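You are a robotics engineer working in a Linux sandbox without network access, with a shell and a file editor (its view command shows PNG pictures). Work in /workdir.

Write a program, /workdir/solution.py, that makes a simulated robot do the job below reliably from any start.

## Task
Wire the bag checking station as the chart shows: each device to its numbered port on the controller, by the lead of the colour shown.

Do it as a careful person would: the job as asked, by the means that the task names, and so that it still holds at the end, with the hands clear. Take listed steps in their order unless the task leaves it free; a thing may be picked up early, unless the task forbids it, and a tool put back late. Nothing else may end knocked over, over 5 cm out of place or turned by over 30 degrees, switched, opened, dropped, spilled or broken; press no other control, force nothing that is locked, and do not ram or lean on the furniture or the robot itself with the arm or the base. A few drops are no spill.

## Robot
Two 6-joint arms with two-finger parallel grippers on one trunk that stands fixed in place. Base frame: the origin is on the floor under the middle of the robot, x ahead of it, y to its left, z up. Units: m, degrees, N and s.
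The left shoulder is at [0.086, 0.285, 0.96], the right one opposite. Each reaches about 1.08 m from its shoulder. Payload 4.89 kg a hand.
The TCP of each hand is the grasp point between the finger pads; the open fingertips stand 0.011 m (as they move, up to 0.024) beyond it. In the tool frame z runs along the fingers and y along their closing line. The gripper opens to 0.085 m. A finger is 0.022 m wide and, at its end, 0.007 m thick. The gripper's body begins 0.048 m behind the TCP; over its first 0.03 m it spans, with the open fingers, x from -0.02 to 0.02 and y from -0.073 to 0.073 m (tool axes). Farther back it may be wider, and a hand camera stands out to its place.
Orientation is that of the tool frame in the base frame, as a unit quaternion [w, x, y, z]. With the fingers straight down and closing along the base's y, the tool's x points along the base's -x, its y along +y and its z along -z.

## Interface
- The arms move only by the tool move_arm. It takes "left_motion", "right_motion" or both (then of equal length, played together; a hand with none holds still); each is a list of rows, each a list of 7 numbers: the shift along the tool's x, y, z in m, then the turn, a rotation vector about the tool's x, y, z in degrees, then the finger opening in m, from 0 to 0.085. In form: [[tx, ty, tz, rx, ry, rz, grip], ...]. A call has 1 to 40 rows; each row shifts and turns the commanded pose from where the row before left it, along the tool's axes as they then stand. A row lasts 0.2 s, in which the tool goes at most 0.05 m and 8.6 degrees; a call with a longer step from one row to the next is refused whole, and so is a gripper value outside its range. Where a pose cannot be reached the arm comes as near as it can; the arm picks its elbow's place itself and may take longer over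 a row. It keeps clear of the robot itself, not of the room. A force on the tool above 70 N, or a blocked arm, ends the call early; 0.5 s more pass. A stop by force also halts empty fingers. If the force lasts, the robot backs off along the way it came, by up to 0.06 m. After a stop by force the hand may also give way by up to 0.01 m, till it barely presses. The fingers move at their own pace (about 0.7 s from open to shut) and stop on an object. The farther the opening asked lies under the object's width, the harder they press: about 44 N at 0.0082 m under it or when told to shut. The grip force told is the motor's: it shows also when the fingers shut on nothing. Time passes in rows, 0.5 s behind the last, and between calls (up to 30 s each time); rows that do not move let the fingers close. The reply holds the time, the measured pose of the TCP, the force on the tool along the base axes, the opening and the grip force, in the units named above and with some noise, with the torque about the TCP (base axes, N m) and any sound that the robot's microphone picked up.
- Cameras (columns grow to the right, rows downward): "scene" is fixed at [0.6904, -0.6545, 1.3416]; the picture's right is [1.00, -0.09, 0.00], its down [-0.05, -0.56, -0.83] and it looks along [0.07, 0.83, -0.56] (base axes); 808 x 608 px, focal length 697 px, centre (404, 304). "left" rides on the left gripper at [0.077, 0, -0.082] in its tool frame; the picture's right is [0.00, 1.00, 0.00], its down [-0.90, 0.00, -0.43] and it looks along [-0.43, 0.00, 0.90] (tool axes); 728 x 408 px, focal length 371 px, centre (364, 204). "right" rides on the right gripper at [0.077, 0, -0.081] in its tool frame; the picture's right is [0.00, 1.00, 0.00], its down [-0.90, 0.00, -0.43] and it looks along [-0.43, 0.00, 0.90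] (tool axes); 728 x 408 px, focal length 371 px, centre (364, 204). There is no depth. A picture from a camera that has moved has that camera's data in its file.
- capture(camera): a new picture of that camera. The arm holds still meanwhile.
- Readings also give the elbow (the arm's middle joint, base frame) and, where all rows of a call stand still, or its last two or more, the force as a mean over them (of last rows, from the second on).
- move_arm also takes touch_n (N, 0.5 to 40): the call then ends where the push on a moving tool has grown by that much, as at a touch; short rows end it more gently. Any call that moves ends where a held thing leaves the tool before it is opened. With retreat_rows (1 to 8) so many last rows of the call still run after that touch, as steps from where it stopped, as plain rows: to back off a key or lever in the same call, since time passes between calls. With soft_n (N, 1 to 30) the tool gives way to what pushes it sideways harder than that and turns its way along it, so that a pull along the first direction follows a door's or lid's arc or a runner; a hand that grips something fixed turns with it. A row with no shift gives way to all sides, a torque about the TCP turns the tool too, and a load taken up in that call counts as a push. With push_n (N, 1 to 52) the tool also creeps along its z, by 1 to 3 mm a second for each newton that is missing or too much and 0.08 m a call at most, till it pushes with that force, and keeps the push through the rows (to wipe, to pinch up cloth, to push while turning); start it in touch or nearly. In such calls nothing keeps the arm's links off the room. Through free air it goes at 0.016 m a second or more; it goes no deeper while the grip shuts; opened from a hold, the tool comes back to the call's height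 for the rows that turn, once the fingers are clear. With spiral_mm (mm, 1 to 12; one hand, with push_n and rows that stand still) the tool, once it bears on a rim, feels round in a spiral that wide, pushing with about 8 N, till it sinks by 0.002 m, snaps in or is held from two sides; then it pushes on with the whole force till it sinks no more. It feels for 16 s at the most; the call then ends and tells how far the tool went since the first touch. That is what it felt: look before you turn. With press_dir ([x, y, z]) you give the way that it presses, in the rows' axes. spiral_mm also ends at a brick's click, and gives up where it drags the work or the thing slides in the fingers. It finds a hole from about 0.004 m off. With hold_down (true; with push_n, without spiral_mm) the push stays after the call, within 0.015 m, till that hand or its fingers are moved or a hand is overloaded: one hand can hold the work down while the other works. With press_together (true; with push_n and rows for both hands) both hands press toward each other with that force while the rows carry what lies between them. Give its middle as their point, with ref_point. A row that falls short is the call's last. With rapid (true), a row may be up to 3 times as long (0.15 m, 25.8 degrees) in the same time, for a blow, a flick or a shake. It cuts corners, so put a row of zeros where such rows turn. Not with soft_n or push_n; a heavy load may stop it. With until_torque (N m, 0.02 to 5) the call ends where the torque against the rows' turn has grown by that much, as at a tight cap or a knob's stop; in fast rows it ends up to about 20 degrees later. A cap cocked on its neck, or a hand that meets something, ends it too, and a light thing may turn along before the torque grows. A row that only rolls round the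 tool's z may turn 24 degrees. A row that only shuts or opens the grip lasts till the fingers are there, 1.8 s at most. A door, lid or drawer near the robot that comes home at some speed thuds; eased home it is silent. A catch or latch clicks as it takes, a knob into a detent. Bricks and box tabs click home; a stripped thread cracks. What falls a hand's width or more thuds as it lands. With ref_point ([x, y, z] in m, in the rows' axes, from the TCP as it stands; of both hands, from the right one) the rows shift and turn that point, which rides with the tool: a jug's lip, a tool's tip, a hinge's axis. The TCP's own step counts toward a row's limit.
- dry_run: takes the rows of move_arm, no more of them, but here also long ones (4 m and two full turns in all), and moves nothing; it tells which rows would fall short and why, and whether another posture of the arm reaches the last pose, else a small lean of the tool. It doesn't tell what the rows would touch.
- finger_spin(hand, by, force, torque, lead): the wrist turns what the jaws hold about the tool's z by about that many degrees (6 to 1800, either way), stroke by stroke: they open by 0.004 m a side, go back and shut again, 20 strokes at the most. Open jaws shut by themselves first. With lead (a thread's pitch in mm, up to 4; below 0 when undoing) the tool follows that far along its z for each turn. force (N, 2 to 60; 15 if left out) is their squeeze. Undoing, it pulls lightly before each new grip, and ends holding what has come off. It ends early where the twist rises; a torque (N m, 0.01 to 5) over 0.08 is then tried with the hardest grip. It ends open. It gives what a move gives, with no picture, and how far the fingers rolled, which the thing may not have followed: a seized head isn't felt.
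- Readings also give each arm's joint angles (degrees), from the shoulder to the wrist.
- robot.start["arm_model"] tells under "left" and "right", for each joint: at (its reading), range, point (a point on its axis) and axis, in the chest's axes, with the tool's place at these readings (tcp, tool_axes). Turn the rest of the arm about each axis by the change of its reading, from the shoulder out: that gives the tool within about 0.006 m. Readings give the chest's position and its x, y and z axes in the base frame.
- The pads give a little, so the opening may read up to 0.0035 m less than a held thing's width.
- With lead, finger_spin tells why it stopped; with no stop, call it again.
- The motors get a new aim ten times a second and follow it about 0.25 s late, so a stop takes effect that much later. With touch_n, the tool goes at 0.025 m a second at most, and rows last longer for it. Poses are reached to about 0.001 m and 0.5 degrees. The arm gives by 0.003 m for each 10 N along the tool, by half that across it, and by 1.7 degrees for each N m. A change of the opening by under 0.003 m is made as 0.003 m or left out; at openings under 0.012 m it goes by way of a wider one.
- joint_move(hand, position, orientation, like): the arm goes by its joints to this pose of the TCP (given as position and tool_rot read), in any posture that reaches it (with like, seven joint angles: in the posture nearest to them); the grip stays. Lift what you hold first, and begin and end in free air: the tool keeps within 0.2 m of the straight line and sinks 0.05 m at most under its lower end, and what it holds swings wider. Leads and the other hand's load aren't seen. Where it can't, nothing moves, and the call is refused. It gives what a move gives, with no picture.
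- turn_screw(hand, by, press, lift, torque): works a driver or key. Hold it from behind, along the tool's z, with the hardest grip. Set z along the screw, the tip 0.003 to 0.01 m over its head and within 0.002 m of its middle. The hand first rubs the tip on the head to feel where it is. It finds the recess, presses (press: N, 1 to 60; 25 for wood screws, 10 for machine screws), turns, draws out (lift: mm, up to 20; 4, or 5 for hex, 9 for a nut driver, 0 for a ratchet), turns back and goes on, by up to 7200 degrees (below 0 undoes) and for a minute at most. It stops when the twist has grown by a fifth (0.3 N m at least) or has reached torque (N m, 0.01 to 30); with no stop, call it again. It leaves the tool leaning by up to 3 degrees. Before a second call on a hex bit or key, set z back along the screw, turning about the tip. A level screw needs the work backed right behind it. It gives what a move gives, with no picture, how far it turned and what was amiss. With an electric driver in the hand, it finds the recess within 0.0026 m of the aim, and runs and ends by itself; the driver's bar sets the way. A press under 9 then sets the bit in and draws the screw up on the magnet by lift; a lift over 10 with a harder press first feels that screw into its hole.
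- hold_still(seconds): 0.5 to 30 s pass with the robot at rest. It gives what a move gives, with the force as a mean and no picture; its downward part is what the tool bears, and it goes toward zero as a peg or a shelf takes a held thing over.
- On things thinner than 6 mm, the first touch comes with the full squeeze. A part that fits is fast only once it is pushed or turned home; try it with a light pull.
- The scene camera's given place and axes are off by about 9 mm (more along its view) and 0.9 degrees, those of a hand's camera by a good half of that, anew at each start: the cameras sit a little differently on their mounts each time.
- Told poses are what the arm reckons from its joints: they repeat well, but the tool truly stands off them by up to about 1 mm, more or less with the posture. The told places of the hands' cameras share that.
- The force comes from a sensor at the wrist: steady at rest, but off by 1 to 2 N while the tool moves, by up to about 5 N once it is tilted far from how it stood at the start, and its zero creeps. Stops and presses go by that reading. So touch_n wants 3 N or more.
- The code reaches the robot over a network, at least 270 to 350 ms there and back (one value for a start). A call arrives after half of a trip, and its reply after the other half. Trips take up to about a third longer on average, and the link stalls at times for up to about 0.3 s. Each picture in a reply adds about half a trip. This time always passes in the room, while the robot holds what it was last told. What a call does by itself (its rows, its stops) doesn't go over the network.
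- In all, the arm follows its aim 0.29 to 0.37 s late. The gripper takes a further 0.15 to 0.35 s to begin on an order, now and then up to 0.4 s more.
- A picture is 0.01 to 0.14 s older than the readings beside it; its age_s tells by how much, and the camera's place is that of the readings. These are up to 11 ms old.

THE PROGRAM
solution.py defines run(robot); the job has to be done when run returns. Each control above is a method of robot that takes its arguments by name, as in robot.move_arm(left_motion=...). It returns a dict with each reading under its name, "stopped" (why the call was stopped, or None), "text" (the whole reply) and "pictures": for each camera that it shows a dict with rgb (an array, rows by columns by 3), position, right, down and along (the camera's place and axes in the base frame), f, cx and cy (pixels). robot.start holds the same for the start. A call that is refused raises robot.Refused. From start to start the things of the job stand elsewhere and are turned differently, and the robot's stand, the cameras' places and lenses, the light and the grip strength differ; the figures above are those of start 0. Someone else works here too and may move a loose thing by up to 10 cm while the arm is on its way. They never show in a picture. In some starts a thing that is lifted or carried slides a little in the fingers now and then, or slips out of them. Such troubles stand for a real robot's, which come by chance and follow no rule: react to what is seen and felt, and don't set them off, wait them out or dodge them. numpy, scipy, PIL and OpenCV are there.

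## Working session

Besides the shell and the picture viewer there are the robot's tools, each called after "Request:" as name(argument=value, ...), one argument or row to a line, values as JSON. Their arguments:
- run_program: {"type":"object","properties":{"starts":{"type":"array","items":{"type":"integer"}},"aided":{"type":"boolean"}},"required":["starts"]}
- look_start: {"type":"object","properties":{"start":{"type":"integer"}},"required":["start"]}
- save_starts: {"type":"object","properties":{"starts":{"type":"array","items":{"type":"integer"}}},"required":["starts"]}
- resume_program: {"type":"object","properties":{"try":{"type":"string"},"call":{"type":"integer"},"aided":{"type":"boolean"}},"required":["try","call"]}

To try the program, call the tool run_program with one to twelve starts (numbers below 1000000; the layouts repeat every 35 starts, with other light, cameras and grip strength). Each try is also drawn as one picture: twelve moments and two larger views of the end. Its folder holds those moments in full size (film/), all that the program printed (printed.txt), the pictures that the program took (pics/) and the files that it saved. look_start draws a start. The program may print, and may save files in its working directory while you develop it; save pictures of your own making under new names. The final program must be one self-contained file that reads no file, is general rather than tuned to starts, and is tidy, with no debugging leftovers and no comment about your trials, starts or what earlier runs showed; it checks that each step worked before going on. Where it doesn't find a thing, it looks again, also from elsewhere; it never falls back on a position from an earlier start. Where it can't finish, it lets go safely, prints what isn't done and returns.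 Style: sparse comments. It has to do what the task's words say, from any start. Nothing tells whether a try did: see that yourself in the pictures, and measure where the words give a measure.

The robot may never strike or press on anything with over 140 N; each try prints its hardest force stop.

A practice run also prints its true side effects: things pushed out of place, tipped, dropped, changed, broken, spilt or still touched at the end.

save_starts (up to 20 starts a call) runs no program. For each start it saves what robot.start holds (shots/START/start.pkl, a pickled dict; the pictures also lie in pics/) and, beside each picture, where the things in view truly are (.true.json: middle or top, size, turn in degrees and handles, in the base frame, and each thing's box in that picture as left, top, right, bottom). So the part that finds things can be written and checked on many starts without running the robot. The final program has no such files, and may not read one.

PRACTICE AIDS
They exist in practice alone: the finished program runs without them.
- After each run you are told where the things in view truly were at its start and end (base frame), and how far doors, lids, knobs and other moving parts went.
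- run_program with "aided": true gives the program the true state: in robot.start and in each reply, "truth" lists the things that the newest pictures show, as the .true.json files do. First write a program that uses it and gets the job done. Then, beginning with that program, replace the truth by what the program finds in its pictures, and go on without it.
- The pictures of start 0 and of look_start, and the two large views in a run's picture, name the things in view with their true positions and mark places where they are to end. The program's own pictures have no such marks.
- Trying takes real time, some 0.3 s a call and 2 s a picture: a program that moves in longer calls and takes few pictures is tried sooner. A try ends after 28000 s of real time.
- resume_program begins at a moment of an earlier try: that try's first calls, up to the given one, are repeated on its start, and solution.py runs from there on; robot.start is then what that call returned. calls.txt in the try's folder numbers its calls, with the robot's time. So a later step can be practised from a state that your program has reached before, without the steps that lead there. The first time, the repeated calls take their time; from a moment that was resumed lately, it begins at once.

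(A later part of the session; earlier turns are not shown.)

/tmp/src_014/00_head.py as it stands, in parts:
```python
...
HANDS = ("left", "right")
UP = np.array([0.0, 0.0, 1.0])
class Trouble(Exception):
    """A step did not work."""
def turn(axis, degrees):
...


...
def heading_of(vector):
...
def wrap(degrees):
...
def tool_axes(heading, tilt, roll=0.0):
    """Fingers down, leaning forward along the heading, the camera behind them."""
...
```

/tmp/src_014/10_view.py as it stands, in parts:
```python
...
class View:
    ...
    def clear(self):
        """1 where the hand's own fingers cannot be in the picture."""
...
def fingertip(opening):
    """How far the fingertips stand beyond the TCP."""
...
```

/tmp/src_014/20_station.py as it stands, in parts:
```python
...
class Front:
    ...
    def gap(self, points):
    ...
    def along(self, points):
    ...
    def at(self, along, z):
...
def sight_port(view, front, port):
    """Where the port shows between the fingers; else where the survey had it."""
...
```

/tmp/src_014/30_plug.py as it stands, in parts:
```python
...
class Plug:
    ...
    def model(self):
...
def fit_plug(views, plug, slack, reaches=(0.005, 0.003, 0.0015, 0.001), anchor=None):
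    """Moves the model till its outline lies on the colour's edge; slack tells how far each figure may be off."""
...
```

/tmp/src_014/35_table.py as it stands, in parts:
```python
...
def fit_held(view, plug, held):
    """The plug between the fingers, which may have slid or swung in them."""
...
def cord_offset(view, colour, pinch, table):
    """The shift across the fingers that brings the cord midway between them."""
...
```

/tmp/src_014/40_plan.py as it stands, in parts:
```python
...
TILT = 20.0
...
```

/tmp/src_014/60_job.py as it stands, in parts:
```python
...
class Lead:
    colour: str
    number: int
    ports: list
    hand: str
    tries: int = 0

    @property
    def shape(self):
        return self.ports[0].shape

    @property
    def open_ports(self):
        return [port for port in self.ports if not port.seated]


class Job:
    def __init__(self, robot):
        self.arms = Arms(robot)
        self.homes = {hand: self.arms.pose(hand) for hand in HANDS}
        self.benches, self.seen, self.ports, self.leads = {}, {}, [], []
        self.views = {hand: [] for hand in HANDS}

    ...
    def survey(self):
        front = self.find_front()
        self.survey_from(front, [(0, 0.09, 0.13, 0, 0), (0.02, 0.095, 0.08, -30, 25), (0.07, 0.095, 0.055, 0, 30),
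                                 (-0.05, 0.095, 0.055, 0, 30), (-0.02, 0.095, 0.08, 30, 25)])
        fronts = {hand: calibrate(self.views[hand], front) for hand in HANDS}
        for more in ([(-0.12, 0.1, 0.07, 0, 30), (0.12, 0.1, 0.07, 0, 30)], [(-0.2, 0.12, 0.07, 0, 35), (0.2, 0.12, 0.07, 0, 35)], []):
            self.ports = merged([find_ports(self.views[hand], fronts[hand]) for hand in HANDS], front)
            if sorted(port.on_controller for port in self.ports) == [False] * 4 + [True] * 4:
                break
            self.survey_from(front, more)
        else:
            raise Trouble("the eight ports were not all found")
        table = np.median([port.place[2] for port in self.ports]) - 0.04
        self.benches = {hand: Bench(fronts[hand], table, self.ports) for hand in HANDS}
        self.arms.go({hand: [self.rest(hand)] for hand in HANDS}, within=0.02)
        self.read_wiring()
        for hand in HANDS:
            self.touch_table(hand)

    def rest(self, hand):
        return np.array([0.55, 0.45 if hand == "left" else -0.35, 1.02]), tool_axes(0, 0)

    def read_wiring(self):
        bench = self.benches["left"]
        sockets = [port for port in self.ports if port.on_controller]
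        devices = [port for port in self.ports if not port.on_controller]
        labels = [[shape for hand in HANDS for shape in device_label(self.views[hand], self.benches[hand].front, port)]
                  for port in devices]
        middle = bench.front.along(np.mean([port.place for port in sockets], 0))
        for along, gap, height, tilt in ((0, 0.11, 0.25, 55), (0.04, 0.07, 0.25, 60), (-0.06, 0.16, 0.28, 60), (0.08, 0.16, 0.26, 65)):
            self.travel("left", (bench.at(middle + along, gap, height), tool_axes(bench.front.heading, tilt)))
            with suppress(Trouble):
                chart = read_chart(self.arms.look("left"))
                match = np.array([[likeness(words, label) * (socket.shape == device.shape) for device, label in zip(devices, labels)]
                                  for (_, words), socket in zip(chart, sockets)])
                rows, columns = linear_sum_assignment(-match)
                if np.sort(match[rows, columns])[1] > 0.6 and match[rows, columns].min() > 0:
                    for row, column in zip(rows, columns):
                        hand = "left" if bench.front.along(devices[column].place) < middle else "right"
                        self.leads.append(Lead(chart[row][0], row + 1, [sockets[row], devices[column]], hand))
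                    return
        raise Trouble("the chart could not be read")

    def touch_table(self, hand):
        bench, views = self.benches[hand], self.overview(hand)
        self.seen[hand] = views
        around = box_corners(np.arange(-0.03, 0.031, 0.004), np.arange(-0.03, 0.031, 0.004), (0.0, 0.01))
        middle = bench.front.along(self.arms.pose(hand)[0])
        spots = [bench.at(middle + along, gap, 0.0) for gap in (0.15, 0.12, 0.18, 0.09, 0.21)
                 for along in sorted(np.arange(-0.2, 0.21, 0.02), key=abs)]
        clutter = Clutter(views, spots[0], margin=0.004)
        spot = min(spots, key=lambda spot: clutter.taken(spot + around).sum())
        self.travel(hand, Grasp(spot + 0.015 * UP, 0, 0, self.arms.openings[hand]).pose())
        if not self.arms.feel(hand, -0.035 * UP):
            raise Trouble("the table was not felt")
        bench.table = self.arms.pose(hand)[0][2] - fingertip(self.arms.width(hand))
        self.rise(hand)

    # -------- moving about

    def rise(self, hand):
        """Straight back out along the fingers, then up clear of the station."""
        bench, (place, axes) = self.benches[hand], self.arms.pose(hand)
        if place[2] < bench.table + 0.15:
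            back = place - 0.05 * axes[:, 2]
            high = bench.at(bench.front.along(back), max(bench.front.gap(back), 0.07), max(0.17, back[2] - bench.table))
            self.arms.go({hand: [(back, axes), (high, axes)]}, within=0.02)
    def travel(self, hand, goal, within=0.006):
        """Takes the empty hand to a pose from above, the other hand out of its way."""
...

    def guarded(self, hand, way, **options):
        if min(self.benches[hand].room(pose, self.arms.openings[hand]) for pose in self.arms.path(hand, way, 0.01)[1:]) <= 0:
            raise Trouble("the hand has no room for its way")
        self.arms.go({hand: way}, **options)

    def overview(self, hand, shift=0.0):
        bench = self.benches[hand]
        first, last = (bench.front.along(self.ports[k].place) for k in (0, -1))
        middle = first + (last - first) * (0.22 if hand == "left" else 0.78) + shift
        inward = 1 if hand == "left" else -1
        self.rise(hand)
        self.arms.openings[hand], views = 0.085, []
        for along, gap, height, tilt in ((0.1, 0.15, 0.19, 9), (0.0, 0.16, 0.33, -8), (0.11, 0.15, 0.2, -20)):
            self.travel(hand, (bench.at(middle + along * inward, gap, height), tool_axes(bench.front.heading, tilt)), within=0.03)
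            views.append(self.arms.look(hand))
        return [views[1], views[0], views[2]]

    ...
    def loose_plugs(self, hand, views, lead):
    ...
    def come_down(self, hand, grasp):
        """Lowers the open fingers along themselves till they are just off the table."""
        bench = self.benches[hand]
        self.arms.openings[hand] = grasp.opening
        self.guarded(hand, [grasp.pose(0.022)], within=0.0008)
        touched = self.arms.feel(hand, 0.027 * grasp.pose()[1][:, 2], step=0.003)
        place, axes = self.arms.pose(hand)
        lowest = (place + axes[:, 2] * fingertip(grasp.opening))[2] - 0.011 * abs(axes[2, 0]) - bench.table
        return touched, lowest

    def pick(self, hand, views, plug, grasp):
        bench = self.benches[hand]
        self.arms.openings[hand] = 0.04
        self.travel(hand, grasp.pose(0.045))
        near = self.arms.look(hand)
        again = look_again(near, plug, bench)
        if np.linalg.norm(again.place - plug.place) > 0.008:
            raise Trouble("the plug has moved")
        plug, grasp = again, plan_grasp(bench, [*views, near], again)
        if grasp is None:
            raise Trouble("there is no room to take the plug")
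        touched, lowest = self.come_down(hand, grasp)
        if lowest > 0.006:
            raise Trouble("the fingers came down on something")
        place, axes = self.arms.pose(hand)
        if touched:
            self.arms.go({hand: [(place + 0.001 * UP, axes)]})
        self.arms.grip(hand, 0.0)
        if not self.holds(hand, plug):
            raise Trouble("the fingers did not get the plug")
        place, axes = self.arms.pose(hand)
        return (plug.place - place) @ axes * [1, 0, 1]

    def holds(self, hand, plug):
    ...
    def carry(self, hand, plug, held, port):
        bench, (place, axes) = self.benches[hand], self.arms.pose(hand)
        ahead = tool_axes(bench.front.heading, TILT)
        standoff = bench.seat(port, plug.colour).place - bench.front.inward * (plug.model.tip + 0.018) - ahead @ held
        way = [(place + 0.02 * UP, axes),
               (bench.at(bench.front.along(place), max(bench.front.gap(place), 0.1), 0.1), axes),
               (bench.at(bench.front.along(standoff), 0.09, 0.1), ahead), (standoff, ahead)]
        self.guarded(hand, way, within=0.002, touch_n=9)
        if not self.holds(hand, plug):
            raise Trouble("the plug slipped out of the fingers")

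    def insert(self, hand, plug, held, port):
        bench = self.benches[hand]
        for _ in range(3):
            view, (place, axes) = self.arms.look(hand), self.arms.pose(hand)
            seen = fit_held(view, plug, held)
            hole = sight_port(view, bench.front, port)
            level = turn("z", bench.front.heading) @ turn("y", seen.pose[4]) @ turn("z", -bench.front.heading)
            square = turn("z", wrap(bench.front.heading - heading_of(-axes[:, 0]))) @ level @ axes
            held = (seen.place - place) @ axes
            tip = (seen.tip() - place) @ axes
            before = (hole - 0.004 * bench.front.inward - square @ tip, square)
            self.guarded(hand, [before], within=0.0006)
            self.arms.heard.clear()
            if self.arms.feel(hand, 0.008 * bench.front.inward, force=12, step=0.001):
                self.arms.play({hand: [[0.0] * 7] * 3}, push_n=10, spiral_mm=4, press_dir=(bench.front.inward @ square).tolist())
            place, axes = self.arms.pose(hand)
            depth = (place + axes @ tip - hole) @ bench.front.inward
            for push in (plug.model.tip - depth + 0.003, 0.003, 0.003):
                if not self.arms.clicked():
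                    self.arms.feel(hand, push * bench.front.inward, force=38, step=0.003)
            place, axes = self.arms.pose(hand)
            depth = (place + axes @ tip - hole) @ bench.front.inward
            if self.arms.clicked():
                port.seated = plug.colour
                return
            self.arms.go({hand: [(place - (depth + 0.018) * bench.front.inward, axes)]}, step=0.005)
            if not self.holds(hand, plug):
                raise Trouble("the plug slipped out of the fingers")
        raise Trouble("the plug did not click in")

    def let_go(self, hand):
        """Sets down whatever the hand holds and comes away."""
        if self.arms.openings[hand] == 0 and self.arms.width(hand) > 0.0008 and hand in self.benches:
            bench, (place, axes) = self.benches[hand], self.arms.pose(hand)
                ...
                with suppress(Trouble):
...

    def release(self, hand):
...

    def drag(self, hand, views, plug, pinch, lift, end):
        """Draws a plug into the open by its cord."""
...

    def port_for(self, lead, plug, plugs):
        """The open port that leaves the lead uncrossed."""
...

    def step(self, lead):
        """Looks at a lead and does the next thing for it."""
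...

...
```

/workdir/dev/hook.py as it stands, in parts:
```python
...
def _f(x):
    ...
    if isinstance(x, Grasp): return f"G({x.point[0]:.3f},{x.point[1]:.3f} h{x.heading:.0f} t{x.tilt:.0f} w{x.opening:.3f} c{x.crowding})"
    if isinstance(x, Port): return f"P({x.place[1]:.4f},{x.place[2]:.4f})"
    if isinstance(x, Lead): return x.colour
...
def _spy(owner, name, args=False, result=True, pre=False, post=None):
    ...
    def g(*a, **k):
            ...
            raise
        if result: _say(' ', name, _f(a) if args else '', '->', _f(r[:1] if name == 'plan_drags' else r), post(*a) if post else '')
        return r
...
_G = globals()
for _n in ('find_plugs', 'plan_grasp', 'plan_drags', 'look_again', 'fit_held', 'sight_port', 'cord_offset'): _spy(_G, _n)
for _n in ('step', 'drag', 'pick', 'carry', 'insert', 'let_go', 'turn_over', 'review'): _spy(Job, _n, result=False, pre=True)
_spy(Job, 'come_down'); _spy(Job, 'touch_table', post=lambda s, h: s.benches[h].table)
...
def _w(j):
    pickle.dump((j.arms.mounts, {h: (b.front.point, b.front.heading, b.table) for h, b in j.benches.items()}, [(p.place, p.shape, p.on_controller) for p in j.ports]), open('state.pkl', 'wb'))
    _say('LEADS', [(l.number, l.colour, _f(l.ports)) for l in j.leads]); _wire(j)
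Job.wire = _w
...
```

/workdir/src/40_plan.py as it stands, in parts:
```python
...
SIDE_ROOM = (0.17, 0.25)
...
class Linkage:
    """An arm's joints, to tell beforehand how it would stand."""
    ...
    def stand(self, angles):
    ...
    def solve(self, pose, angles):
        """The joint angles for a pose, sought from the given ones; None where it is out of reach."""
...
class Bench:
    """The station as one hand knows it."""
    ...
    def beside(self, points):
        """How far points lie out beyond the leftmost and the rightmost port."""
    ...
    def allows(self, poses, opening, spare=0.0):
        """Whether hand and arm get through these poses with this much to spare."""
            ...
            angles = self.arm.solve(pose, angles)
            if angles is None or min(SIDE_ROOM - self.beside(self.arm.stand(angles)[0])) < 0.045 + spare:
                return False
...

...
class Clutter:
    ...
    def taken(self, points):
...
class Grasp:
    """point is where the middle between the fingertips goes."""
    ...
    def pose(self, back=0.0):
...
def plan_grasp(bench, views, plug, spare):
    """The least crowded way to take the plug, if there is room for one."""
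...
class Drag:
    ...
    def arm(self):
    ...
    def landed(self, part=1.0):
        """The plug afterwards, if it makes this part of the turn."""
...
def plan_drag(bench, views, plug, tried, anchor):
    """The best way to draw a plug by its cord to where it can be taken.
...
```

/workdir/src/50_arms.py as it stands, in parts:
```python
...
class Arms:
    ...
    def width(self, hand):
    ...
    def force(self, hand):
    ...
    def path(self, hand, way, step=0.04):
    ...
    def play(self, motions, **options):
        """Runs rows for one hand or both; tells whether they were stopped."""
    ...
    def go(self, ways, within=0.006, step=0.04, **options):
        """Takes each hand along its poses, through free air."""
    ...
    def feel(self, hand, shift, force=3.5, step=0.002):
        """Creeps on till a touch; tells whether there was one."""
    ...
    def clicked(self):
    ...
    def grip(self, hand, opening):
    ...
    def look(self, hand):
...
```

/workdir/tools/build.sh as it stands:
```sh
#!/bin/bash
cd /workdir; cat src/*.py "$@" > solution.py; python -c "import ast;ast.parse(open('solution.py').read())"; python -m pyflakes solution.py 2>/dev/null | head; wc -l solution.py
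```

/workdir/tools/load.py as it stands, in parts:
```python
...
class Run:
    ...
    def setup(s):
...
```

View /workdir/view/a.png

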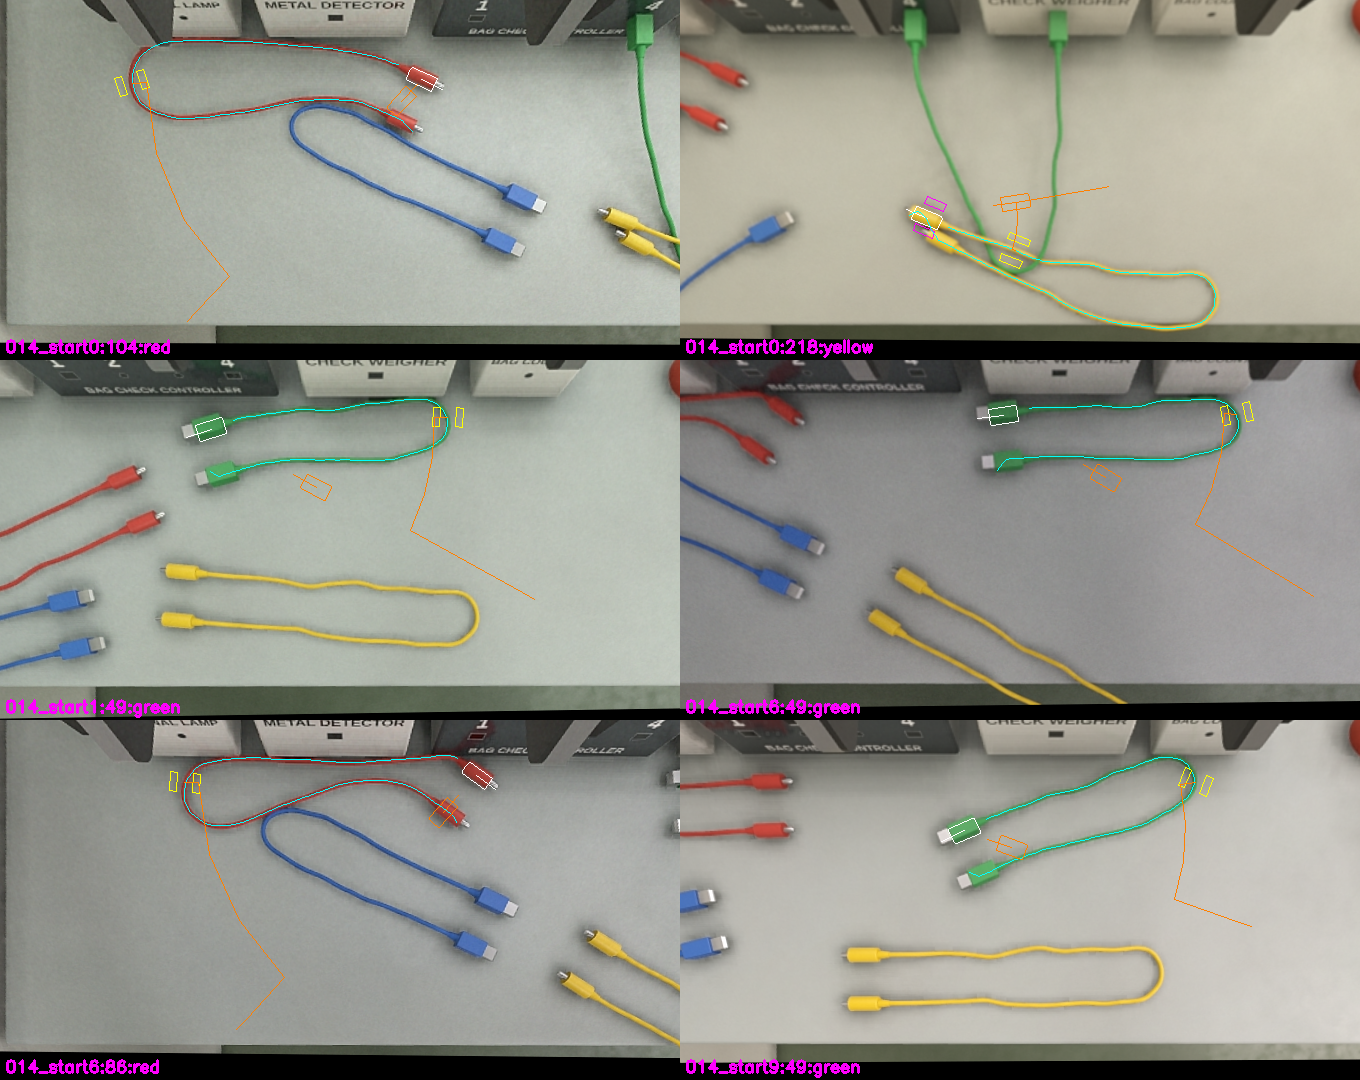

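```bash
cd /workdir; python - <<'E'
p='src/60_job.py';s=open(p).read()
def rep(a,b,n=1):
    global s
    assert s.count(a)>=1,a
    s=s.replace(a,b)
def between(a,b,new):
    global s
    i=s.index(a);j=s.index(b,i) if b else len(s);s=s[:i]+new+s[j:]
rep("    tries: int = 0\n","    tried: list\n")
rep("devices[column]], hand))","devices[column]], hand, []))")
rep("        self.homes = {hand: self.arms.pose(hand) for hand in HANDS}\n","        self.linkages = {hand: Linkage(robot.start, hand) for hand in HANDS}\n")
rep("[(-0.2, 0.12, 0.07, 0, 35), (0.2, 0.12, 0.07, 0, 35)], []","[(-0.1, 0.13, 0.1, 25, 30), (0.1, 0.13, 0.1, -25, 30)], []")
rep("for port in self.ports]) - 0.04\n","for port in self.ports]) - 0.038\n")
rep("Bench(fronts[hand], table, self.ports)","Bench(fronts[hand], table, self.ports, self.linkages[hand])")
rep("0.45 if hand","0.4 if hand")
between("        spot = min(spots","    # -------- moving about",'''        self.arms.openings[hand] = 0.016
        for spot in sorted(spots, key=lambda spot: clutter.taken(spot + around).sum())[:6]:
            self.travel(hand, Grasp(spot + 0.015 * UP, 0, 0, 0.016).pose())
            touched = self.arms.feel(hand, -0.03 * UP)
            height = self.arms.pose(hand)[0][2] - fingertip(self.arms.width(hand))
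            self.rise(hand)
            if touched and height < bench.table + 0.007:
                bench.table = height
                return
        raise Trouble("the table was not felt")

''')
between("    def guarded","    def overview",'''    def guarded(self, hand, way, **options):
        if not self.benches[hand].allows(self.arms.path(hand, way, 0.015)[1:], self.arms.openings[hand]):
            raise Trouble("the arm has no room for its way")
        self.arms.go({hand: way}, **options)

''')
rep("def overview(self, hand, shift=0.0):","def overview(self, hand, shift=0.0, out=0.0):")
rep("(0.22 if hand == \"left\" else 0.78) + shift\n        inward = 1 if hand == \"left\" else -1\n","(0.22 if hand == \"left\" else 0.78)\n        inward = 1 if hand == \"left\" else -1\n")
rep("self.travel(hand, (bench.at(middle + along * inward, gap, height), tool_axes(bench.front.heading, tilt)), within=0.03)",
    "place = bench.at(middle + (along + shift) * inward, gap + out, height)\n            self.travel(hand, (place, tool_axes(bench.front.heading, tilt)), within=0.03)")
rep("plan_grasp(bench, [*views, near], again)","plan_grasp(bench, [*views, near], again, 0.002)")
rep("within=0.0008)","within=0.0018)")
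rep("self.guarded(hand, way, within=0.002, touch_n=9)","self.guarded(hand, way, within=0.003, touch_n=9)")
between("    def insert","    def let_go",'''    def aim(self, hand, plug, held, port):
        """Sets the held plug level and square before its port; gives its middle and its tip in tool axes."""
        front, view, (place, axes) = self.benches[hand].front, self.arms.look(hand), self.arms.pose(hand)
        seen = fit_held(view, plug, held)
        port.place = sight_port(view, front, port)
        level = turn("z", front.heading) @ turn("y", seen.pose[4]) @ turn("z", -front.heading)
        square = turn("z", wrap(front.heading - heading_of(-axes[:, 0]))) @ level @ axes
        tip = (seen.tip() - place) @ axes
        self.guarded(hand, [(port.place - 0.004 * front.inward - square @ tip, square)], within=0.002)
        return (seen.place - place) @ axes, tip

    def push(self, hand, strokes, free):
        """Pushes till the plug clicks, easing off any force across its way; free is the force with no load."""
        inward = self.benches[hand].front.inward
        for stroke in strokes:
            load = self.arms.force(hand) - free
            if self.arms.clicked() or -load @ inward > 32:
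                break
            give = np.clip((load - load @ inward * inward) / 6000, -0.001, 0.001)
            self.arms.feel(hand, stroke * inward + give, force=36, step=0.003)
        return self.arms.clicked()

    def insert(self, hand, plug, held, port):
        front = self.benches[hand].front
        for _ in range(3):
            held, tip = self.aim(hand, plug, held, port)
            free = self.arms.force(hand)
            self.arms.heard.clear()
            if self.arms.feel(hand, 0.008 * front.inward, force=10, step=0.001):
                press = (front.inward @ self.arms.pose(hand)[1]).tolist()
                self.arms.play({hand: [[0.0] * 7] * 3}, push_n=10, spiral_mm=4, press_dir=press)
            place, axes = self.arms.pose(hand)
            rest = plug.model.tip + front.gap(place + axes @ tip)
            if self.push(hand, (rest / 2, rest / 2 + 0.003, 0.003, 0.003), free):
                return
            if front.gap(fit_held(self.arms.look(hand), plug, held).tip()) < -0.005:
                return self.press_home(hand, plug, port)
            place, axes = self.arms.pose(hand)
            self.arms.go({hand: [(place + (front.gap(place + axes @ tip) - 0.018) * front.inward, axes)]}, step=0.005, within=0.012)
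            if not self.holds(hand, plug):
                raise Trouble("the plug slipped out of the fingers")
        raise Trouble("the plug did not find its port")

    def press_home(self, hand, plug, port):
        """Pushes a plug that stands in its port from behind its body, where it cannot slide in the fingers."""
        front = self.benches[hand].front
        behind = Grasp(port.place - (plug.model.length + 0.02) * front.inward - 0.004 * UP, front.heading, TILT, plug.model.width + 0.01)
        self.arms.grip(hand, behind.opening)
        self.arms.go({hand: [behind.pose()]}, within=0.002, step=0.01)
        self.arms.grip(hand, 0.0)
        if not 0.002 < self.arms.width(hand) < 0.009:
            raise Trouble("the plug did not stay in its port")
        if not self.push(hand, (0.01, *[0.003] * 6), self.arms.force(hand)):
            raise Trouble("the plug did not click in")

''')
between("    def drag(","    def port_for",'''    def drag(self, hand, drag):
        """Draws a plug into the open by its cord."""
        pinch = drag.pinch
        self.arms.openings[hand] = 0.04
        self.travel(hand, pinch.pose(0.04))
        pinch.point = pinch.point + cord_offset(self.arms.look(hand), drag.plug.colour, pinch, self.benches[hand].table)
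        self.come_down(hand, pinch)
        self.arms.grip(hand, 0.0)
        if not 0.0008 < self.arms.width(hand) < 0.0055:
            raise Trouble("the fingers did not get the cord")
        self.guarded(hand, drag.way(self.arms.pose(hand)), within=0.02, touch_n=8)
        self.release(hand)

''')
between("    def step(",None,'''    def search(self, lead):
        for shift, out in ((0.0, 0.0), (0.15, 0.03), (-0.06, 0.08)):
            views = self.overview(lead.hand, shift, out)
            plugs = self.loose_plugs(lead.hand, views, lead)
            if plugs:
                return views, plugs
        raise Trouble("no loose plug was seen")

    def step(self, lead):
        """Looks at a lead and does the next thing for it."""
        hand, bench = lead.hand, self.benches[lead.hand]
        views, plugs = self.search(lead)
        seated = [port.place for port in lead.ports if port.seated]
        anchor = (seated[0], np.linalg.norm(lead.ports[0].place - lead.ports[1].place) + 0.05) if seated else None
        for plug in sorted(plugs, key=lambda plug: bench.front.gap(plug.place)):
            grasp = plan_grasp(bench, views, plug, 0.006)
            if grasp and grasp.crowding <= 20 and sum(np.linalg.norm(plug.place - place) < 0.01 for place in lead.tried) < 2:
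                lead.tried.append(plug.place)
                port = self.port_for(lead, plug, plugs)
                held = self.pick(hand, views, plug, grasp)
                self.carry(hand, plug, held, port)
                self.insert(hand, plug, held, port)
                port.seated = lead.colour
                return self.release(hand)
            drag = plan_drag(bench, views, plug, lead.tried, anchor)
            if drag:
                lead.tried.append(drag.site.place)
                return self.drag(hand, drag)
        raise Trouble("no way to take a plug was found")

    def review(self, lead, port):
        """Looks whether a plug still sits right home."""
        bench, self.arms.openings[lead.hand] = self.benches[lead.hand], 0.085
        seat = bench.seat(port, lead.colour)
        self.travel(lead.hand, (bench.at(bench.front.along(port.place), 0.06, 0.15), tool_axes(bench.front.heading, 10)), within=0.02)
        found = fit_plug([self.arms.look(lead.hand)], seat, [0.004, 0.002, 0.0003, 5, 2, 2])
        return found, bench.front.gap(found.place) - bench.front.gap(seat.place)

    def wire(self):
        def turn_of(lead):
            gaps = [self.benches[lead.hand].front.gap(plug.place) for plug in self.loose_plugs(lead.hand, self.seen[lead.hand], lead)]
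            return min(gaps, default=1.0) + 0.2 * np.linalg.norm(lead.ports[0].place - lead.ports[1].place)

        order = sorted(self.leads, key=turn_of)
        for _ in range(2):
            for lead in order:
                for _ in range(7):
                    if lead.open_ports:
                        self.attempt(self.step, lead)
        for lead in order:
            for port in lead.ports:
                self.review(lead, port)

    def attempt(self, action, lead):
        try:
            action(lead)
        except Trouble as trouble:
            print(f"{lead.colour} lead: {trouble}")
            with suppress(Trouble):
                self.let_go(lead.hand)

    def finish(self):
        for hand in self.benches:
            with suppress(Trouble):
                self.let_go(hand)
                self.arms.go({hand: [self.rest(hand)]}, within=0.03)


def run(robot):
    job = Job(robot)
    try:
        job.survey()
        job.wire()
    except Trouble as trouble:
        print(f"Stopped: {trouble}")
    job.finish()
    for lead in job.leads:
        if lead.open_ports:
            print(f"Not done: the {lead.colour} lead")
''')
open(p,'w').write(s)
p='dev/hook.py';s=open(p).read()
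rep("    if isinstance(x, Port)","    if isinstance(x, Drag): return f\"D(s{x.site.length:.3f} {_f(x.pinch)} swing{x.swing:.0f} draw{x.draw} -> {_f(x.landed())})\"\n    if isinstance(x, Port)")
rep("'plan_drags', 'look","'plan_drag', 'look")
rep("_f(r[:1] if name == 'plan_drags' else r)","_f(r)")
rep("('step', 'drag', 'pick', 'carry', 'insert', 'let_go', 'turn_over', 'review'): _spy(Job, _n, result=False, pre=True)","('step', 'let_go', 'press_home'): _spy(Job, _n, result=False, pre=True)\nfor _n in ('drag', 'pick', 'carry', 'insert'): _spy(Job, _n, result=False)\n_spy(Job, 'review', args=True)")
rep("(l.number, l.colour","(int(l.number), l.colour")
open(p,'w').write(s)
E
tools/build.sh dev/hook.py
```

```text
1571 solution.py
```

Request:
run_program(
  starts=[0,1,6,9,8,10],
  aided=true,
)

```text
start 0: the program ran to its end; ended at 58 s after 36 calls; force stops 0; side effects: none; picture: runs/015_start0/film.png
truly, at the start (base frame, m): blue lead middle [0.76, 0.264, 0.743]; blue plug middle [0.68, 0.153, 0.747], turned 154.0 degrees; blue plug middle [0.723, 0.132, 0.747], turned 154.0 degrees; yellow lead middle [0.667, -0.148, 0.743]; yellow plug middle [0.681, 0.017, 0.747], turned -11.0 degrees; yellow plug middle [0.696, 0.01, 0.747], turned -3.0 degrees; red lead middle [0.846, 0.398, 0.743]; red plug middle [0.8, 0.25, 0.747], turned 155.0 degrees; red plug middle [0.843, 0.23, 0.747], turned 155.0 degrees; green lead middle [0.743, -0.09, 0.744]; green plug middle [0.823, 0.031, 0.747], turned -38.0 degrees; green plug middle [0.842, -0.011, 0.747], turned -34.0 degrees
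truly, at the end (base frame, m): blue lead middle [0.76, 0.264, 0.743]; blue plug middle [0.68, 0.153, 0.747], turned 154.0 degrees; blue plug middle [0.723, 0.132, 0.747], turned 154.0 degrees; yellow lead middle [0.667, -0.148, 0.743]; yellow plug middle [0.681, 0.017, 0.747], turned -11.0 degrees; yellow plug middle [0.696, 0.01, 0.747], turned -3.0 degrees; red lead middle [0.846, 0.398, 0.743]; red plug middle [0.8, 0.25, 0.747], turned 155.0 degrees; red plug middle [0.843, 0.23, 0.747], turned 155.0 degrees; green lead middle [0.743, -0.09, 0.744]; green plug middle [0.823, 0.031, 0.747], turned -38.0 degrees; green plug middle [0.842, -0.011, 0.747], turned -34.0 degrees; cracked wheel middle [0.771, -0.64, 0.824], turned -90.0 degrees; new wheel middle [0.905, -0.415, 0.752], turned -90.0 degrees
Stopped: the arm has no room for its way
Not done: the blue lead
Not done: the yellow lead
Not done: the red lead
Not done: the green lead

start 1: the program ran to its end; ended at 54 s after 36 calls; force stops 0; side effects: none; picture: runs/015_start1/film.png
truly, at the start (base frame, m): blue lead middle [0.627, 0.333, 0.743]; blue plug middle [0.634, 0.196, 0.747], turned -167.0 degrees; blue plug middle [0.681, 0.207, 0.747], turned -167.0 degrees; yellow lead middle [0.671, -0.067, 0.743]; yellow plug middle [0.662, 0.098, 0.747], turned -5.0 degrees; yellow plug middle [0.709, 0.094, 0.747], turned -5.0 degrees; red lead middle [0.717, 0.294, 0.743]; red plug middle [0.758, 0.134, 0.747], turned -157.0 degrees; red plug middle [0.803, 0.153, 0.747], turned -157.0 degrees; green lead middle [0.849, -0.069, 0.743]; green plug middle [0.806, 0.057, 0.747], turned 16.0 degrees; green plug middle [0.852, 0.07, 0.747], turned 16.0 degrees
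truly, at the end (base frame, m): blue lead middle [0.627, 0.333, 0.743]; blue plug middle [0.634, 0.196, 0.747], turned -167.0 degrees; blue plug middle [0.681, 0.207, 0.747], turned -167.0 degrees; yellow lead middle [0.671, -0.067, 0.743]; yellow plug middle [0.662, 0.098, 0.747], turned -5.0 degrees; yellow plug middle [0.709, 0.094, 0.747], turned -5.0 degrees; red lead middle [0.717, 0.294, 0.743]; red plug middle [0.758, 0.134, 0.747], turned -157.0 degrees; red plug middle [0.803, 0.153, 0.747], turned -157.0 degrees; green lead middle [0.849, -0.069, 0.743]; green plug middle [0.806, 0.057, 0.747], turned 16.0 degrees; green plug middle [0.852, 0.07, 0.747], turned 16.0 degrees; cracked wheel middle [0.771, -0.64, 0.824], turned -90.0 degrees; new wheel middle [0.905, -0.415, 0.752], turned -90.0 degrees
Stopped: the arm has no room for its way
Not done: the blue lead
Not done: the yellow lead
Not done: the red lead
Not done: the green lead

start 6: the program ran to its end; ended at 54 s after 36 calls; force stops 0; side effects: none; picture: runs/015_start6/film.png
truly, at the start (base frame, m): blue lead middle [0.776, 0.292, 0.743]; blue plug middle [0.696, 0.18, 0.747], turned 154.0 degrees; blue plug middle [0.739, 0.159, 0.747], turned 154.0 degrees; yellow lead middle [0.598, -0.078, 0.731]; yellow plug middle [0.656, 0.075, 0.747], turned -33.0 degrees; yellow plug middle [0.698, 0.049, 0.747], turned -32.0 degrees; red lead middle [0.86, 0.343, 0.743]; red plug middle [0.827, 0.202, 0.747], turned 144.0 degrees; red plug middle [0.866, 0.174, 0.747], turned 145.0 degrees; green lead middle [0.849, -0.176, 0.743]; green plug middle [0.816, -0.045, 0.747], turned 6.0 degrees; green plug middle [0.864, -0.039, 0.747], turned 6.0 degrees
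truly, at the end (base frame, m): blue lead middle [0.776, 0.292, 0.743]; blue plug middle [0.696, 0.18, 0.747], turned 154.0 degrees; blue plug middle [0.739, 0.159, 0.747], turned 154.0 degrees; yellow lead middle [0.598, -0.078, 0.731]; yellow plug middle [0.656, 0.075, 0.747], turned -33.0 degrees; yellow plug middle [0.698, 0.049, 0.747], turned -32.0 degrees; red lead middle [0.86, 0.343, 0.743]; red plug middle [0.827, 0.202, 0.747], turned 144.0 degrees; red plug middle [0.866, 0.174, 0.747], turned 145.0 degrees; green lead middle [0.849, -0.176, 0.743]; green plug middle [0.816, -0.045, 0.747], turned 6.0 degrees; green plug middle [0.864, -0.039, 0.747], turned 6.0 degrees; cracked wheel middle [0.771, -0.64, 0.824], turned -90.0 degrees; new wheel middle [0.905, -0.415, 0.752], turned -90.0 degrees
Stopped: the arm has no room for its way
Not done: the blue lead
Not done: the yellow lead
Not done: the red lead
Not done: the green lead

start 9: the program ran to its end; ended at 53 s after 36 calls; force stops 0; side effects: none; picture: runs/015_start9/film.png
truly, at the start (base frame, m): blue lead middle [0.682, 0.39, 0.743]; blue plug middle [0.691, 0.253, 0.747], turned -166.0 degrees; blue plug middle [0.738, 0.265, 0.747], turned -166.0 degrees; yellow lead middle [0.663, -0.071, 0.743]; yellow plug middle [0.637, 0.092, 0.747], turned 1.0 degrees; yellow plug middle [0.685, 0.093, 0.747], turned 1.0 degrees; red lead middle [0.827, 0.35, 0.743]; red plug middle [0.808, 0.186, 0.747], turned -178.0 degrees; red plug middle [0.856, 0.187, 0.747], turned -178.0 degrees; green lead middle [0.832, -0.139, 0.743]; green plug middle [0.764, -0.023, 0.747], turned 24.0 degrees; green plug middle [0.808, -0.003, 0.747], turned 24.0 degrees
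truly, at the end (base frame, m): blue lead middle [0.682, 0.39, 0.743]; blue plug middle [0.691, 0.253, 0.747], turned -166.0 degrees; blue plug middle [0.738, 0.265, 0.747], turned -166.0 degrees; yellow lead middle [0.663, -0.071, 0.743]; yellow plug middle [0.637, 0.092, 0.747], turned 1.0 degrees; yellow plug middle [0.685, 0.093, 0.747], turned 1.0 degrees; red lead middle [0.827, 0.35, 0.743]; red plug middle [0.808, 0.186, 0.747], turned -178.0 degrees; red plug middle [0.856, 0.187, 0.747], turned -178.0 degrees; green lead middle [0.832, -0.139, 0.743]; green plug middle [0.764, -0.023, 0.747], turned 24.0 degrees; green plug middle [0.808, -0.003, 0.747], turned 24.0 degrees; cracked wheel middle [0.771, -0.64, 0.824], turned -90.0 degrees; new wheel middle [0.905, -0.415, 0.752], turned -90.0 degrees
Stopped: the arm has no room for its way
Not done: the blue lead
Not done: the yellow lead
Not done: the red lead
Not done: the green lead

start 8: the program ran to its end; ended at 50 s after 36 calls; force stops 0; side effects: none; picture: runs/015_start8/film.png
truly, at the start (base frame, m): blue lead middle [0.76, 0.204, 0.743]; blue plug middle [0.673, 0.098, 0.747], turned 150.0 degrees; blue plug middle [0.715, 0.074, 0.747], turned 150.0 degrees; yellow lead middle [0.62, -0.153, 0.741]; yellow plug middle [0.679, 0.001, 0.747], turned -30.0 degrees; yellow plug middle [0.721, -0.023, 0.747], turned -30.0 degrees; red lead middle [0.833, 0.346, 0.743]; red plug middle [0.771, 0.202, 0.747], turned 154.0 degrees; red plug middle [0.814, 0.181, 0.747], turned 154.0 degrees; green lead middle [0.844, -0.176, 0.743]; green plug middle [0.786, -0.059, 0.747], turned 27.0 degrees; green plug middle [0.828, -0.037, 0.747], turned 27.0 degrees;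 new wheel middle [0.905, -0.415, 0.752], turned -90.0 degrees
truly, at the end (base frame, m): blue lead middle [0.76, 0.204, 0.743]; blue plug middle [0.673, 0.098, 0.747], turned 150.0 degrees; blue plug middle [0.715, 0.074, 0.747], turned 150.0 degrees; yellow lead middle [0.62, -0.153, 0.741]; yellow plug middle [0.679, 0.001, 0.747], turned -30.0 degrees; yellow plug middle [0.721, -0.023, 0.747], turned -30.0 degrees; red lead middle [0.833, 0.346, 0.743]; red plug middle [0.771, 0.202, 0.747], turned 154.0 degrees; red plug middle [0.814, 0.181, 0.747], turned 154.0 degrees; green lead middle [0.844, -0.176, 0.743]; green plug middle [0.786, -0.059, 0.747], turned 27.0 degrees; green plug middle [0.828, -0.037, 0.747], turned 27.0 degrees; cracked wheel middle [0.771, -0.64, 0.824], turned -90.0 degrees; new wheel middle [0.905, -0.415, 0.752], turned -90.0 degrees
Stopped: the arm has no room for its way
Not done: the blue lead
Not done: the yellow lead
Not done: the red lead
Not done: the green lead

start 10: the program ran to its end; ended at 50 s after 36 calls; force stops 0; side effects: none; picture: runs/015_start10/film.png
truly, at the start (base frame, m): blue lead middle [0.629, 0.313, 0.743]; blue plug middle [0.686, 0.188, 0.747], turned -145.0 degrees; blue plug middle [0.725, 0.216, 0.747], turned -145.0 degrees; yellow lead middle [0.758, -0.085, 0.743]; yellow plug middle [0.676, 0.057, 0.747], turned 23.0 degrees; yellow plug middle [0.719, 0.076, 0.747], turned 15.0 degrees; red lead middle [0.838, 0.34, 0.743]; red plug middle [0.812, 0.185, 0.747], turned 165.0 degrees; red plug middle [0.858, 0.172, 0.747], turned 165.0 degrees; green lead middle [0.805, -0.083, 0.745]; green plug middle [0.773, 0.049, 0.747], turned 3.0 degrees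; green plug middle [0.815, 0.053, 0.747], turned 4.0 degrees
truly, at the end (base frame, m): blue lead middle [0.629, 0.313, 0.743]; blue plug middle [0.686, 0.188, 0.747], turned -145.0 degrees; blue plug middle [0.725, 0.216, 0.747], turned -145.0 degrees; yellow lead middle [0.758, -0.085, 0.743]; yellow plug middle [0.676, 0.057, 0.747], turned 23.0 degrees; yellow plug middle [0.719, 0.076, 0.747], turned 15.0 degrees; red lead middle [0.838, 0.34, 0.743]; red plug middle [0.812, 0.185, 0.747], turned 165.0 degrees; red plug middle [0.858, 0.172, 0.747], turned 165.0 degrees; green lead middle [0.805, -0.083, 0.745]; green plug middle [0.773, 0.049, 0.747], turned 3.0 degrees; green plug middle [0.815, 0.053, 0.747], turned 4.0 degrees; cracked wheel middle [0.771, -0.64, 0.824], turned -90.0 degrees; new wheel middle [0.905, -0.415, 0.752], turned -90.0 degrees
Stopped: the arm has no room for its way
Not done: the blue lead
Not done: the yellow lead
Not done: the red lead
Not done: the green lead
```

```bash
cd /workdir; python - <<'E'
p='src/40_plan.py';s=open(p).read()
s=s.replace("min(SIDE_ROOM - self.beside(self.arm.stand(angles)[0])) < 0.045 + spare","SIDE_ROOM[0] - self.beside(self.arm.stand(angles)[0])[0] < 0.045 + spare")
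open(p,'w').write(s)
p='src/60_job.py';s=open(p).read()
s=s.replace('0.4 if hand == "left" else -0.35','0.4 if hand == "left" else -0.3')
open(p,'w').write(s)
E
cat > /tmp/t.py <<'E'
exec(open('/workdir/tools/load.py').read())
for run in ('014_start0','014_start6','014_start1','014_start9'):
    R=Run(run).setup();j=Job(R);j.benches=R.benches;j.ports=R.ports;P={h:j.rest(h) for h in HANDS}
    j.arms.pose=lambda h:P[h]
    j.arms.look=lambda h:None
    def go(ways,**k):
        for h,w in ways.items():P[h]=w[-1]
    j.arms.go=go;t=time.time()
    for h in HANDS:
        b=j.benches[h];b.table=.74
        for a in ((0,0),(.15,.03),(-.06,.08)):
            try: j.overview(h,*a)
            except Trouble as e: print(run,h,a,e)
        for p in R.ports:
            ok=b.allows([Grasp(p.place-.016*b.front.inward,0,20,.016).pose()],.016),b.allows([(b.at(b.front.along(p.place),.06,.15),tool_axes(0,10))],.085)
            if not all(ok): print(run,h,p.place,ok)
    print(time.time()-t)
E
python /tmp/t.py
```

```text
014_start0 left [ 0.8852 -0.2356  0.7779] (False, False)
014_start0 right (0.15, 0.03) the arm has no room for its way
014_start0 right [0.884  0.4545 0.7759] (False, False)
014_start0 right [0.8839 0.3142 0.7761] (False, False)
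014_start0 right [0.8839 0.1842 0.7764] (False, False)
014_start0 right [0.8838 0.1341 0.7763] (True, False)
0.16750049591064453
014_start6 left [ 0.8859 -0.237   0.7788] (False, False)
014_start6 right (0.15, 0.03) the arm has no room for its way
014_start6 right [0.8845 0.4549 0.7766] (False, False)
014_start6 right [0.8843 0.3148 0.7767] (False, False)
014_start6 right [0.884  0.1848 0.7768] (False, False)
014_start6 right [0.8839 0.1347 0.7768] (True, False)
0.15381884574890137
014_start1 left [ 0.884  -0.235   0.7773] (False, False)
014_start1 right (0.15, 0.03) the arm has no room for its way
014_start1 right [0.8856 0.4561 0.7763] (False, False)
014_start1 right [0.8858 0.3158 0.7764] (False, False)
014_start1 right [0.8859 0.1855 0.7764] (False, False)
014_start1 right [0.8859 0.1355 0.7764] (True, False)
0.1518712043762207
014_start9 left [ 0.8854 -0.2347  0.7775] (False, False)
014_start9 right (0.15, 0.03) the arm has no room for its way
014_start9 right [0.8842 0.4553 0.7765] (False, False)
014_start9 right [0.8842 0.3151 0.7769] (False, False)
014_start9 right [0.8842 0.1852 0.7771] (False, False)
014_start9 right [0.8842 0.1352 0.7771] (True, False)
0.1474754810333252
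```

```bash
cd /workdir; cat > /tmp/t.py <<'E'
exec(open('/workdir/tools/load.py').read())
R=Run('014_start6').setup()
for h in HANDS:
    b=R.benches[h]
    for y in (.085,.135,.16,.185,.21) if h=='right' else (.085,.035,-.045,-.095,-.15,.455):
        o=[]
        for x,z,t in ((.869,.776,20),(.80,.82,20),(.825,.89,10),(.825,.89,25)):
            q=b.arm.solve(Grasp(np.array([x,y,z]),0,t,.016).pose(),b.arm.home);o.append(None if q is None else np.degrees(q).round().astype(int).tolist())
        print(h,y,o)
for h,y0 in (('right',.2),('left',-.1)):
  b=R.benches[h]
  for hd in (-135,-90,-45,0,45,90,135):
    o=[]
    for x in (.65,.73,.81):
        ys=[y for y in np.arange(-.45,.65,.01) if b.allows([Grasp(np.array([x,y,.745]),hd,20,.03).pose()],.03)]
        o.append((round(min(ys),2),round(max(ys),2)) if ys else None)
    print(h,hd,np.array(o).tolist())
for s in range(35):
    st=pickle.load(open(f'/workdir/shots/{s}/start.pkl','rb'));print(s,st['chest position'],st['arm_model']['right']['point'][0],end='; ') if s%7==0 else 0
E
python /tmp/t.py; python - <<'E'
import json,glob
for s in range(35):
    for f in glob.glob(f'/workdir/shots/{s}/pics/*scene*.true.json'):
        t=json.load(open(f));t=t if isinstance(t,list) else t.get('things',t)
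        if s==0: print(t[:2])
        print(s,[(x['name'][0],x.get('middle',[0,0])[1]) for x in t if 'plug' in x['name'] and x['name'][0] in 'yg'],[x.get('middle',x.get('top')) for x in t if 'wheel' in x['name'] and 'new' in x['name']],end=' | ')
E
```

```text
left 0.085 [[15, 56, 66, 141, 95, 14], [17, 45, 80, 144, 96, 16], [15, 47, 61, 117, 93, 15], [17, 42, 76, 142, 97, 15]]
left 0.035 [[19, 59, 59, 137, 96, 18], [20, 48, 74, 141, 97, 19], [19, 50, 54, 114, 93, 18], [20, 45, 71, 139, 98, 19]]
left -0.045 [[24, 65, 47, 130, 98, 23], [26, 53, 63, 135, 99, 25], [24, 57, 40, 107, 94, 24], [26, 51, 59, 133, 101, 24]]
left -0.095 [[27, 70, 35, 124, 99, 26], [29, 58, 55, 130, 100, 28], [27, 64, 27, 100, 95, 27], [29, 56, 50, 128, 102, 27]]
left -0.15 [[30, 81, 13, 112, 100, 29], [32, 64, 42, 123, 101, 31], None, [32, 62, 37, 121, 103, 30]]
left 0.455 [[-14, 47, 83, 150, 85, -13], [-15, 36, 96, 152, 85, -14], [-14, 37, 78, 125, 88, -13], [-15, 33, 93, 150, 84, -14]]
right 0.085 [[26, 69, 38, 125, 99, 25], [29, 57, 57, 131, 99, 27], [26, 63, 30, 102, 94, 26], [28, 54, 52, 129, 102, 26]]
right 0.135 [[29, 77, 22, 116, 100, 28], [32, 62, 46, 125, 100, 30], None, [31, 60, 41, 123, 103, 29]]
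right 0.16 [None, [33, 65, 40, 122, 101, 31], None, [33, 64, 34, 119, 103, 30]]
right 0.185 [None, [34, 68, 32, 118, 101, 33], None, [34, 68, 26, 115, 104, 32]]
right 0.21 [None, [36, 74, 22, 112, 101, 34], None, [36, 75, 10, 107, 104, 33]]
[{'name': 'blue lead', 'centre': [0.76, 0.264, 0.743], 'corners': [[0.789, 0.359, 0.742], [0.69, 0.174, 0.747], [0.734, 0.153, 0.747], [0.813, 0.348, 0.742]], 'top_z': 0.747, 'box': [348, 263, 423, 335]}, {'name': 'blue plug', 'centre': [0.68, 0.153, 0.747], 'size': [0.016, 0.014, 0.051], 'yaw': 154.0, 'tilt': 90, 'foot_top_z': [0.74, 0.754], 'box': [330, 326, 350, 349]}]
0 [('y', 0), ('y', 0), ('g', 0), ('g', 0)] [] | 1 [('y', 0), ('y', 0), ('g', 0), ('g', 0)] [] | 2 [('y', 0), ('y', 0), ('g', 0), ('g', 0)] [] | 3 [('y', 0), ('y', 0), ('g', 0), ('g', 0)] [] | 4 [('y', 0), ('y', 0), ('g', 0), ('g', 0)] [] | 5 [('y', 0), ('y', 0), ('g', 0), ('g', 0)] [] | 6 [('y', 0), ('y', 0), ('g', 0), ('g', 0)] [] | 7 [('y', 0), ('y', 0), ('g', 0), ('g', 0)] [] | 8 [('y', 0), ('y', 0), ('g', 0), ('g', 0)] [None] | 9 [('y', 0), ('y', 0), ('g', 0), ('g', 0)] [] | 10 [('y', 0), ('y', 0), ('g', 0), ('g', 0)] [] | 11 [('y', 0), ('y', 0), ('g', 0), ('g', 0)] [] | 12 [('y', 0), ('y', 0), ('g', 0), ('g', 0)] [] | 13 [('y', 0), ('y', 0), ('g', 0), ('g', 0)] [] | 14 [('y', 0), ('y', 0), ('g', 0), ('g', 0)] [] | 15 [('y', 0), ('y', 0), ('g', 0), ('g', 0)] [] | 16 [('y', 0), ('y', 0), ('g', 0), ('g', 0)] [] | 17 [('y', 0), ('y', 0), ('g', 0), ('g', 0)] [] | 18 [('y', 0), ('y', 0), ('g', 0), ('g', 0)] [] | 19 [('y', 0), ('y', 0), ('g', 0), ('g', 0)] [] | 20 [('y', 0), ('y', 0), ('g', 0), ('g', 0)] [] | 21 [('y', 0), ('y', 0), ('g', 0), ('g', 0)] [None] | 22 [('y', 0), ('y', 0), ('g', 0), ('g', 0)] [] | 23 [('y', 0), ('y', 0), ('g', 0), ('g', 0)] [] | 24 [('y', 0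), ('y', 0), ('g', 0), ('g', 0)] [] | 25 [('y', 0), ('y', 0), ('g', 0), ('g', 0)] [] | 26 [('y', 0), ('y', 0), ('g', 0), ('g', 0)] [] | 27 [('y', 0), ('y', 0), ('g', 0), ('g', 0)] [] | 28 [('y', 0), ('y', 0), ('g', 0), ('g', 0)] [] | 29 [('y', 0), ('y', 0), ('g', 0), ('g', 0)] [] | 30 [('y', 0), ('y', 0), ('g', 0), ('g', 0)] [] | 31 [('y', 0), ('y', 0), ('g', 0), ('g', 0)] [] | 32 [('y', 0), ('y', 0), ('g', 0), ('g', 0)] [] | 33 [('y', 0), ('y', 0), ('g', 0), ('g', 0)] [] | 34 [('y', 0), ('y', 0), ('g', 0), ('g', 0)] [] | Traceback (most recent call last):
  File "/tmp/t.py", line 17, in <module>
    print(h,hd,np.array(o).tolist())
               ~~~~~~~~^^^
ValueError: setting an array element with a sequence. The requested array has an inhomogeneous shape after 1 dimensions. The detected shape was (3,) + inhomogeneous part.
```

```bash
cd /workdir; cat > /tmp/t.py <<'E'
exec(open('/workdir/tools/load.py').read())
R=Run('014_start6').setup()
for h in HANDS:
  b=R.benches[h]
  for hd in (-160,-135,-90,-45,0,45,90,135,160):
    o=[]
    for x in (.63,.72,.80):
        ys=[y for y in np.arange(-.45,.65,.01) if b.allows([Grasp(np.array([x,y,.745]),hd,20,.03).pose()],.03)]
        o.append(f'{min(ys):.2f}..{max(ys):.2f}' if ys else '-')
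    print(h,hd,o)
E
python /tmp/t.py
```

```text
left -160 ['-0.25..0.33', '-0.15..0.35', '-']
left -135 ['-0.31..0.42', '-0.21..0.41', '-']
left -90 ['-0.39..0.40', '-0.31..0.39', '-0.22..0.39']
left -45 ['-0.41..0.44', '-0.34..0.43', '-0.26..0.42']
left 0 ['-0.36..0.50', '-0.30..0.49', '-0.23..0.48']
left 45 ['-0.29..0.56', '-0.22..0.55', '-0.14..0.55']
left 90 ['-0.21..0.58', '-0.13..0.58', '-0.03..0.57']
left 135 ['-0.07..0.55', '-0.07..0.54', '-']
left 160 ['0.24..0.51', '0.22..0.51', '-']
right -160 ['-0.42..-0.24', '-0.42..-0.22', '-']
right -135 ['-0.45..0.07', '-0.45..0.07', '-']
right -90 ['-0.45..0.21', '-0.45..0.13', '-0.45..0.03']
right -45 ['-0.45..0.28', '-0.45..0.22', '-0.45..0.14']
right 0 ['-0.41..0.36', '-0.41..0.30', '-0.41..0.23']
right 45 ['-0.36..0.41', '-0.36..0.34', '-0.36..0.26']
right 90 ['-0.34..0.39', '-0.34..0.31', '-0.34..0.22']
right 135 ['-0.36..0.31', '-0.36..0.21', '-']
right 160 ['-0.33..0.25', '-0.35..0.14', '-']
```

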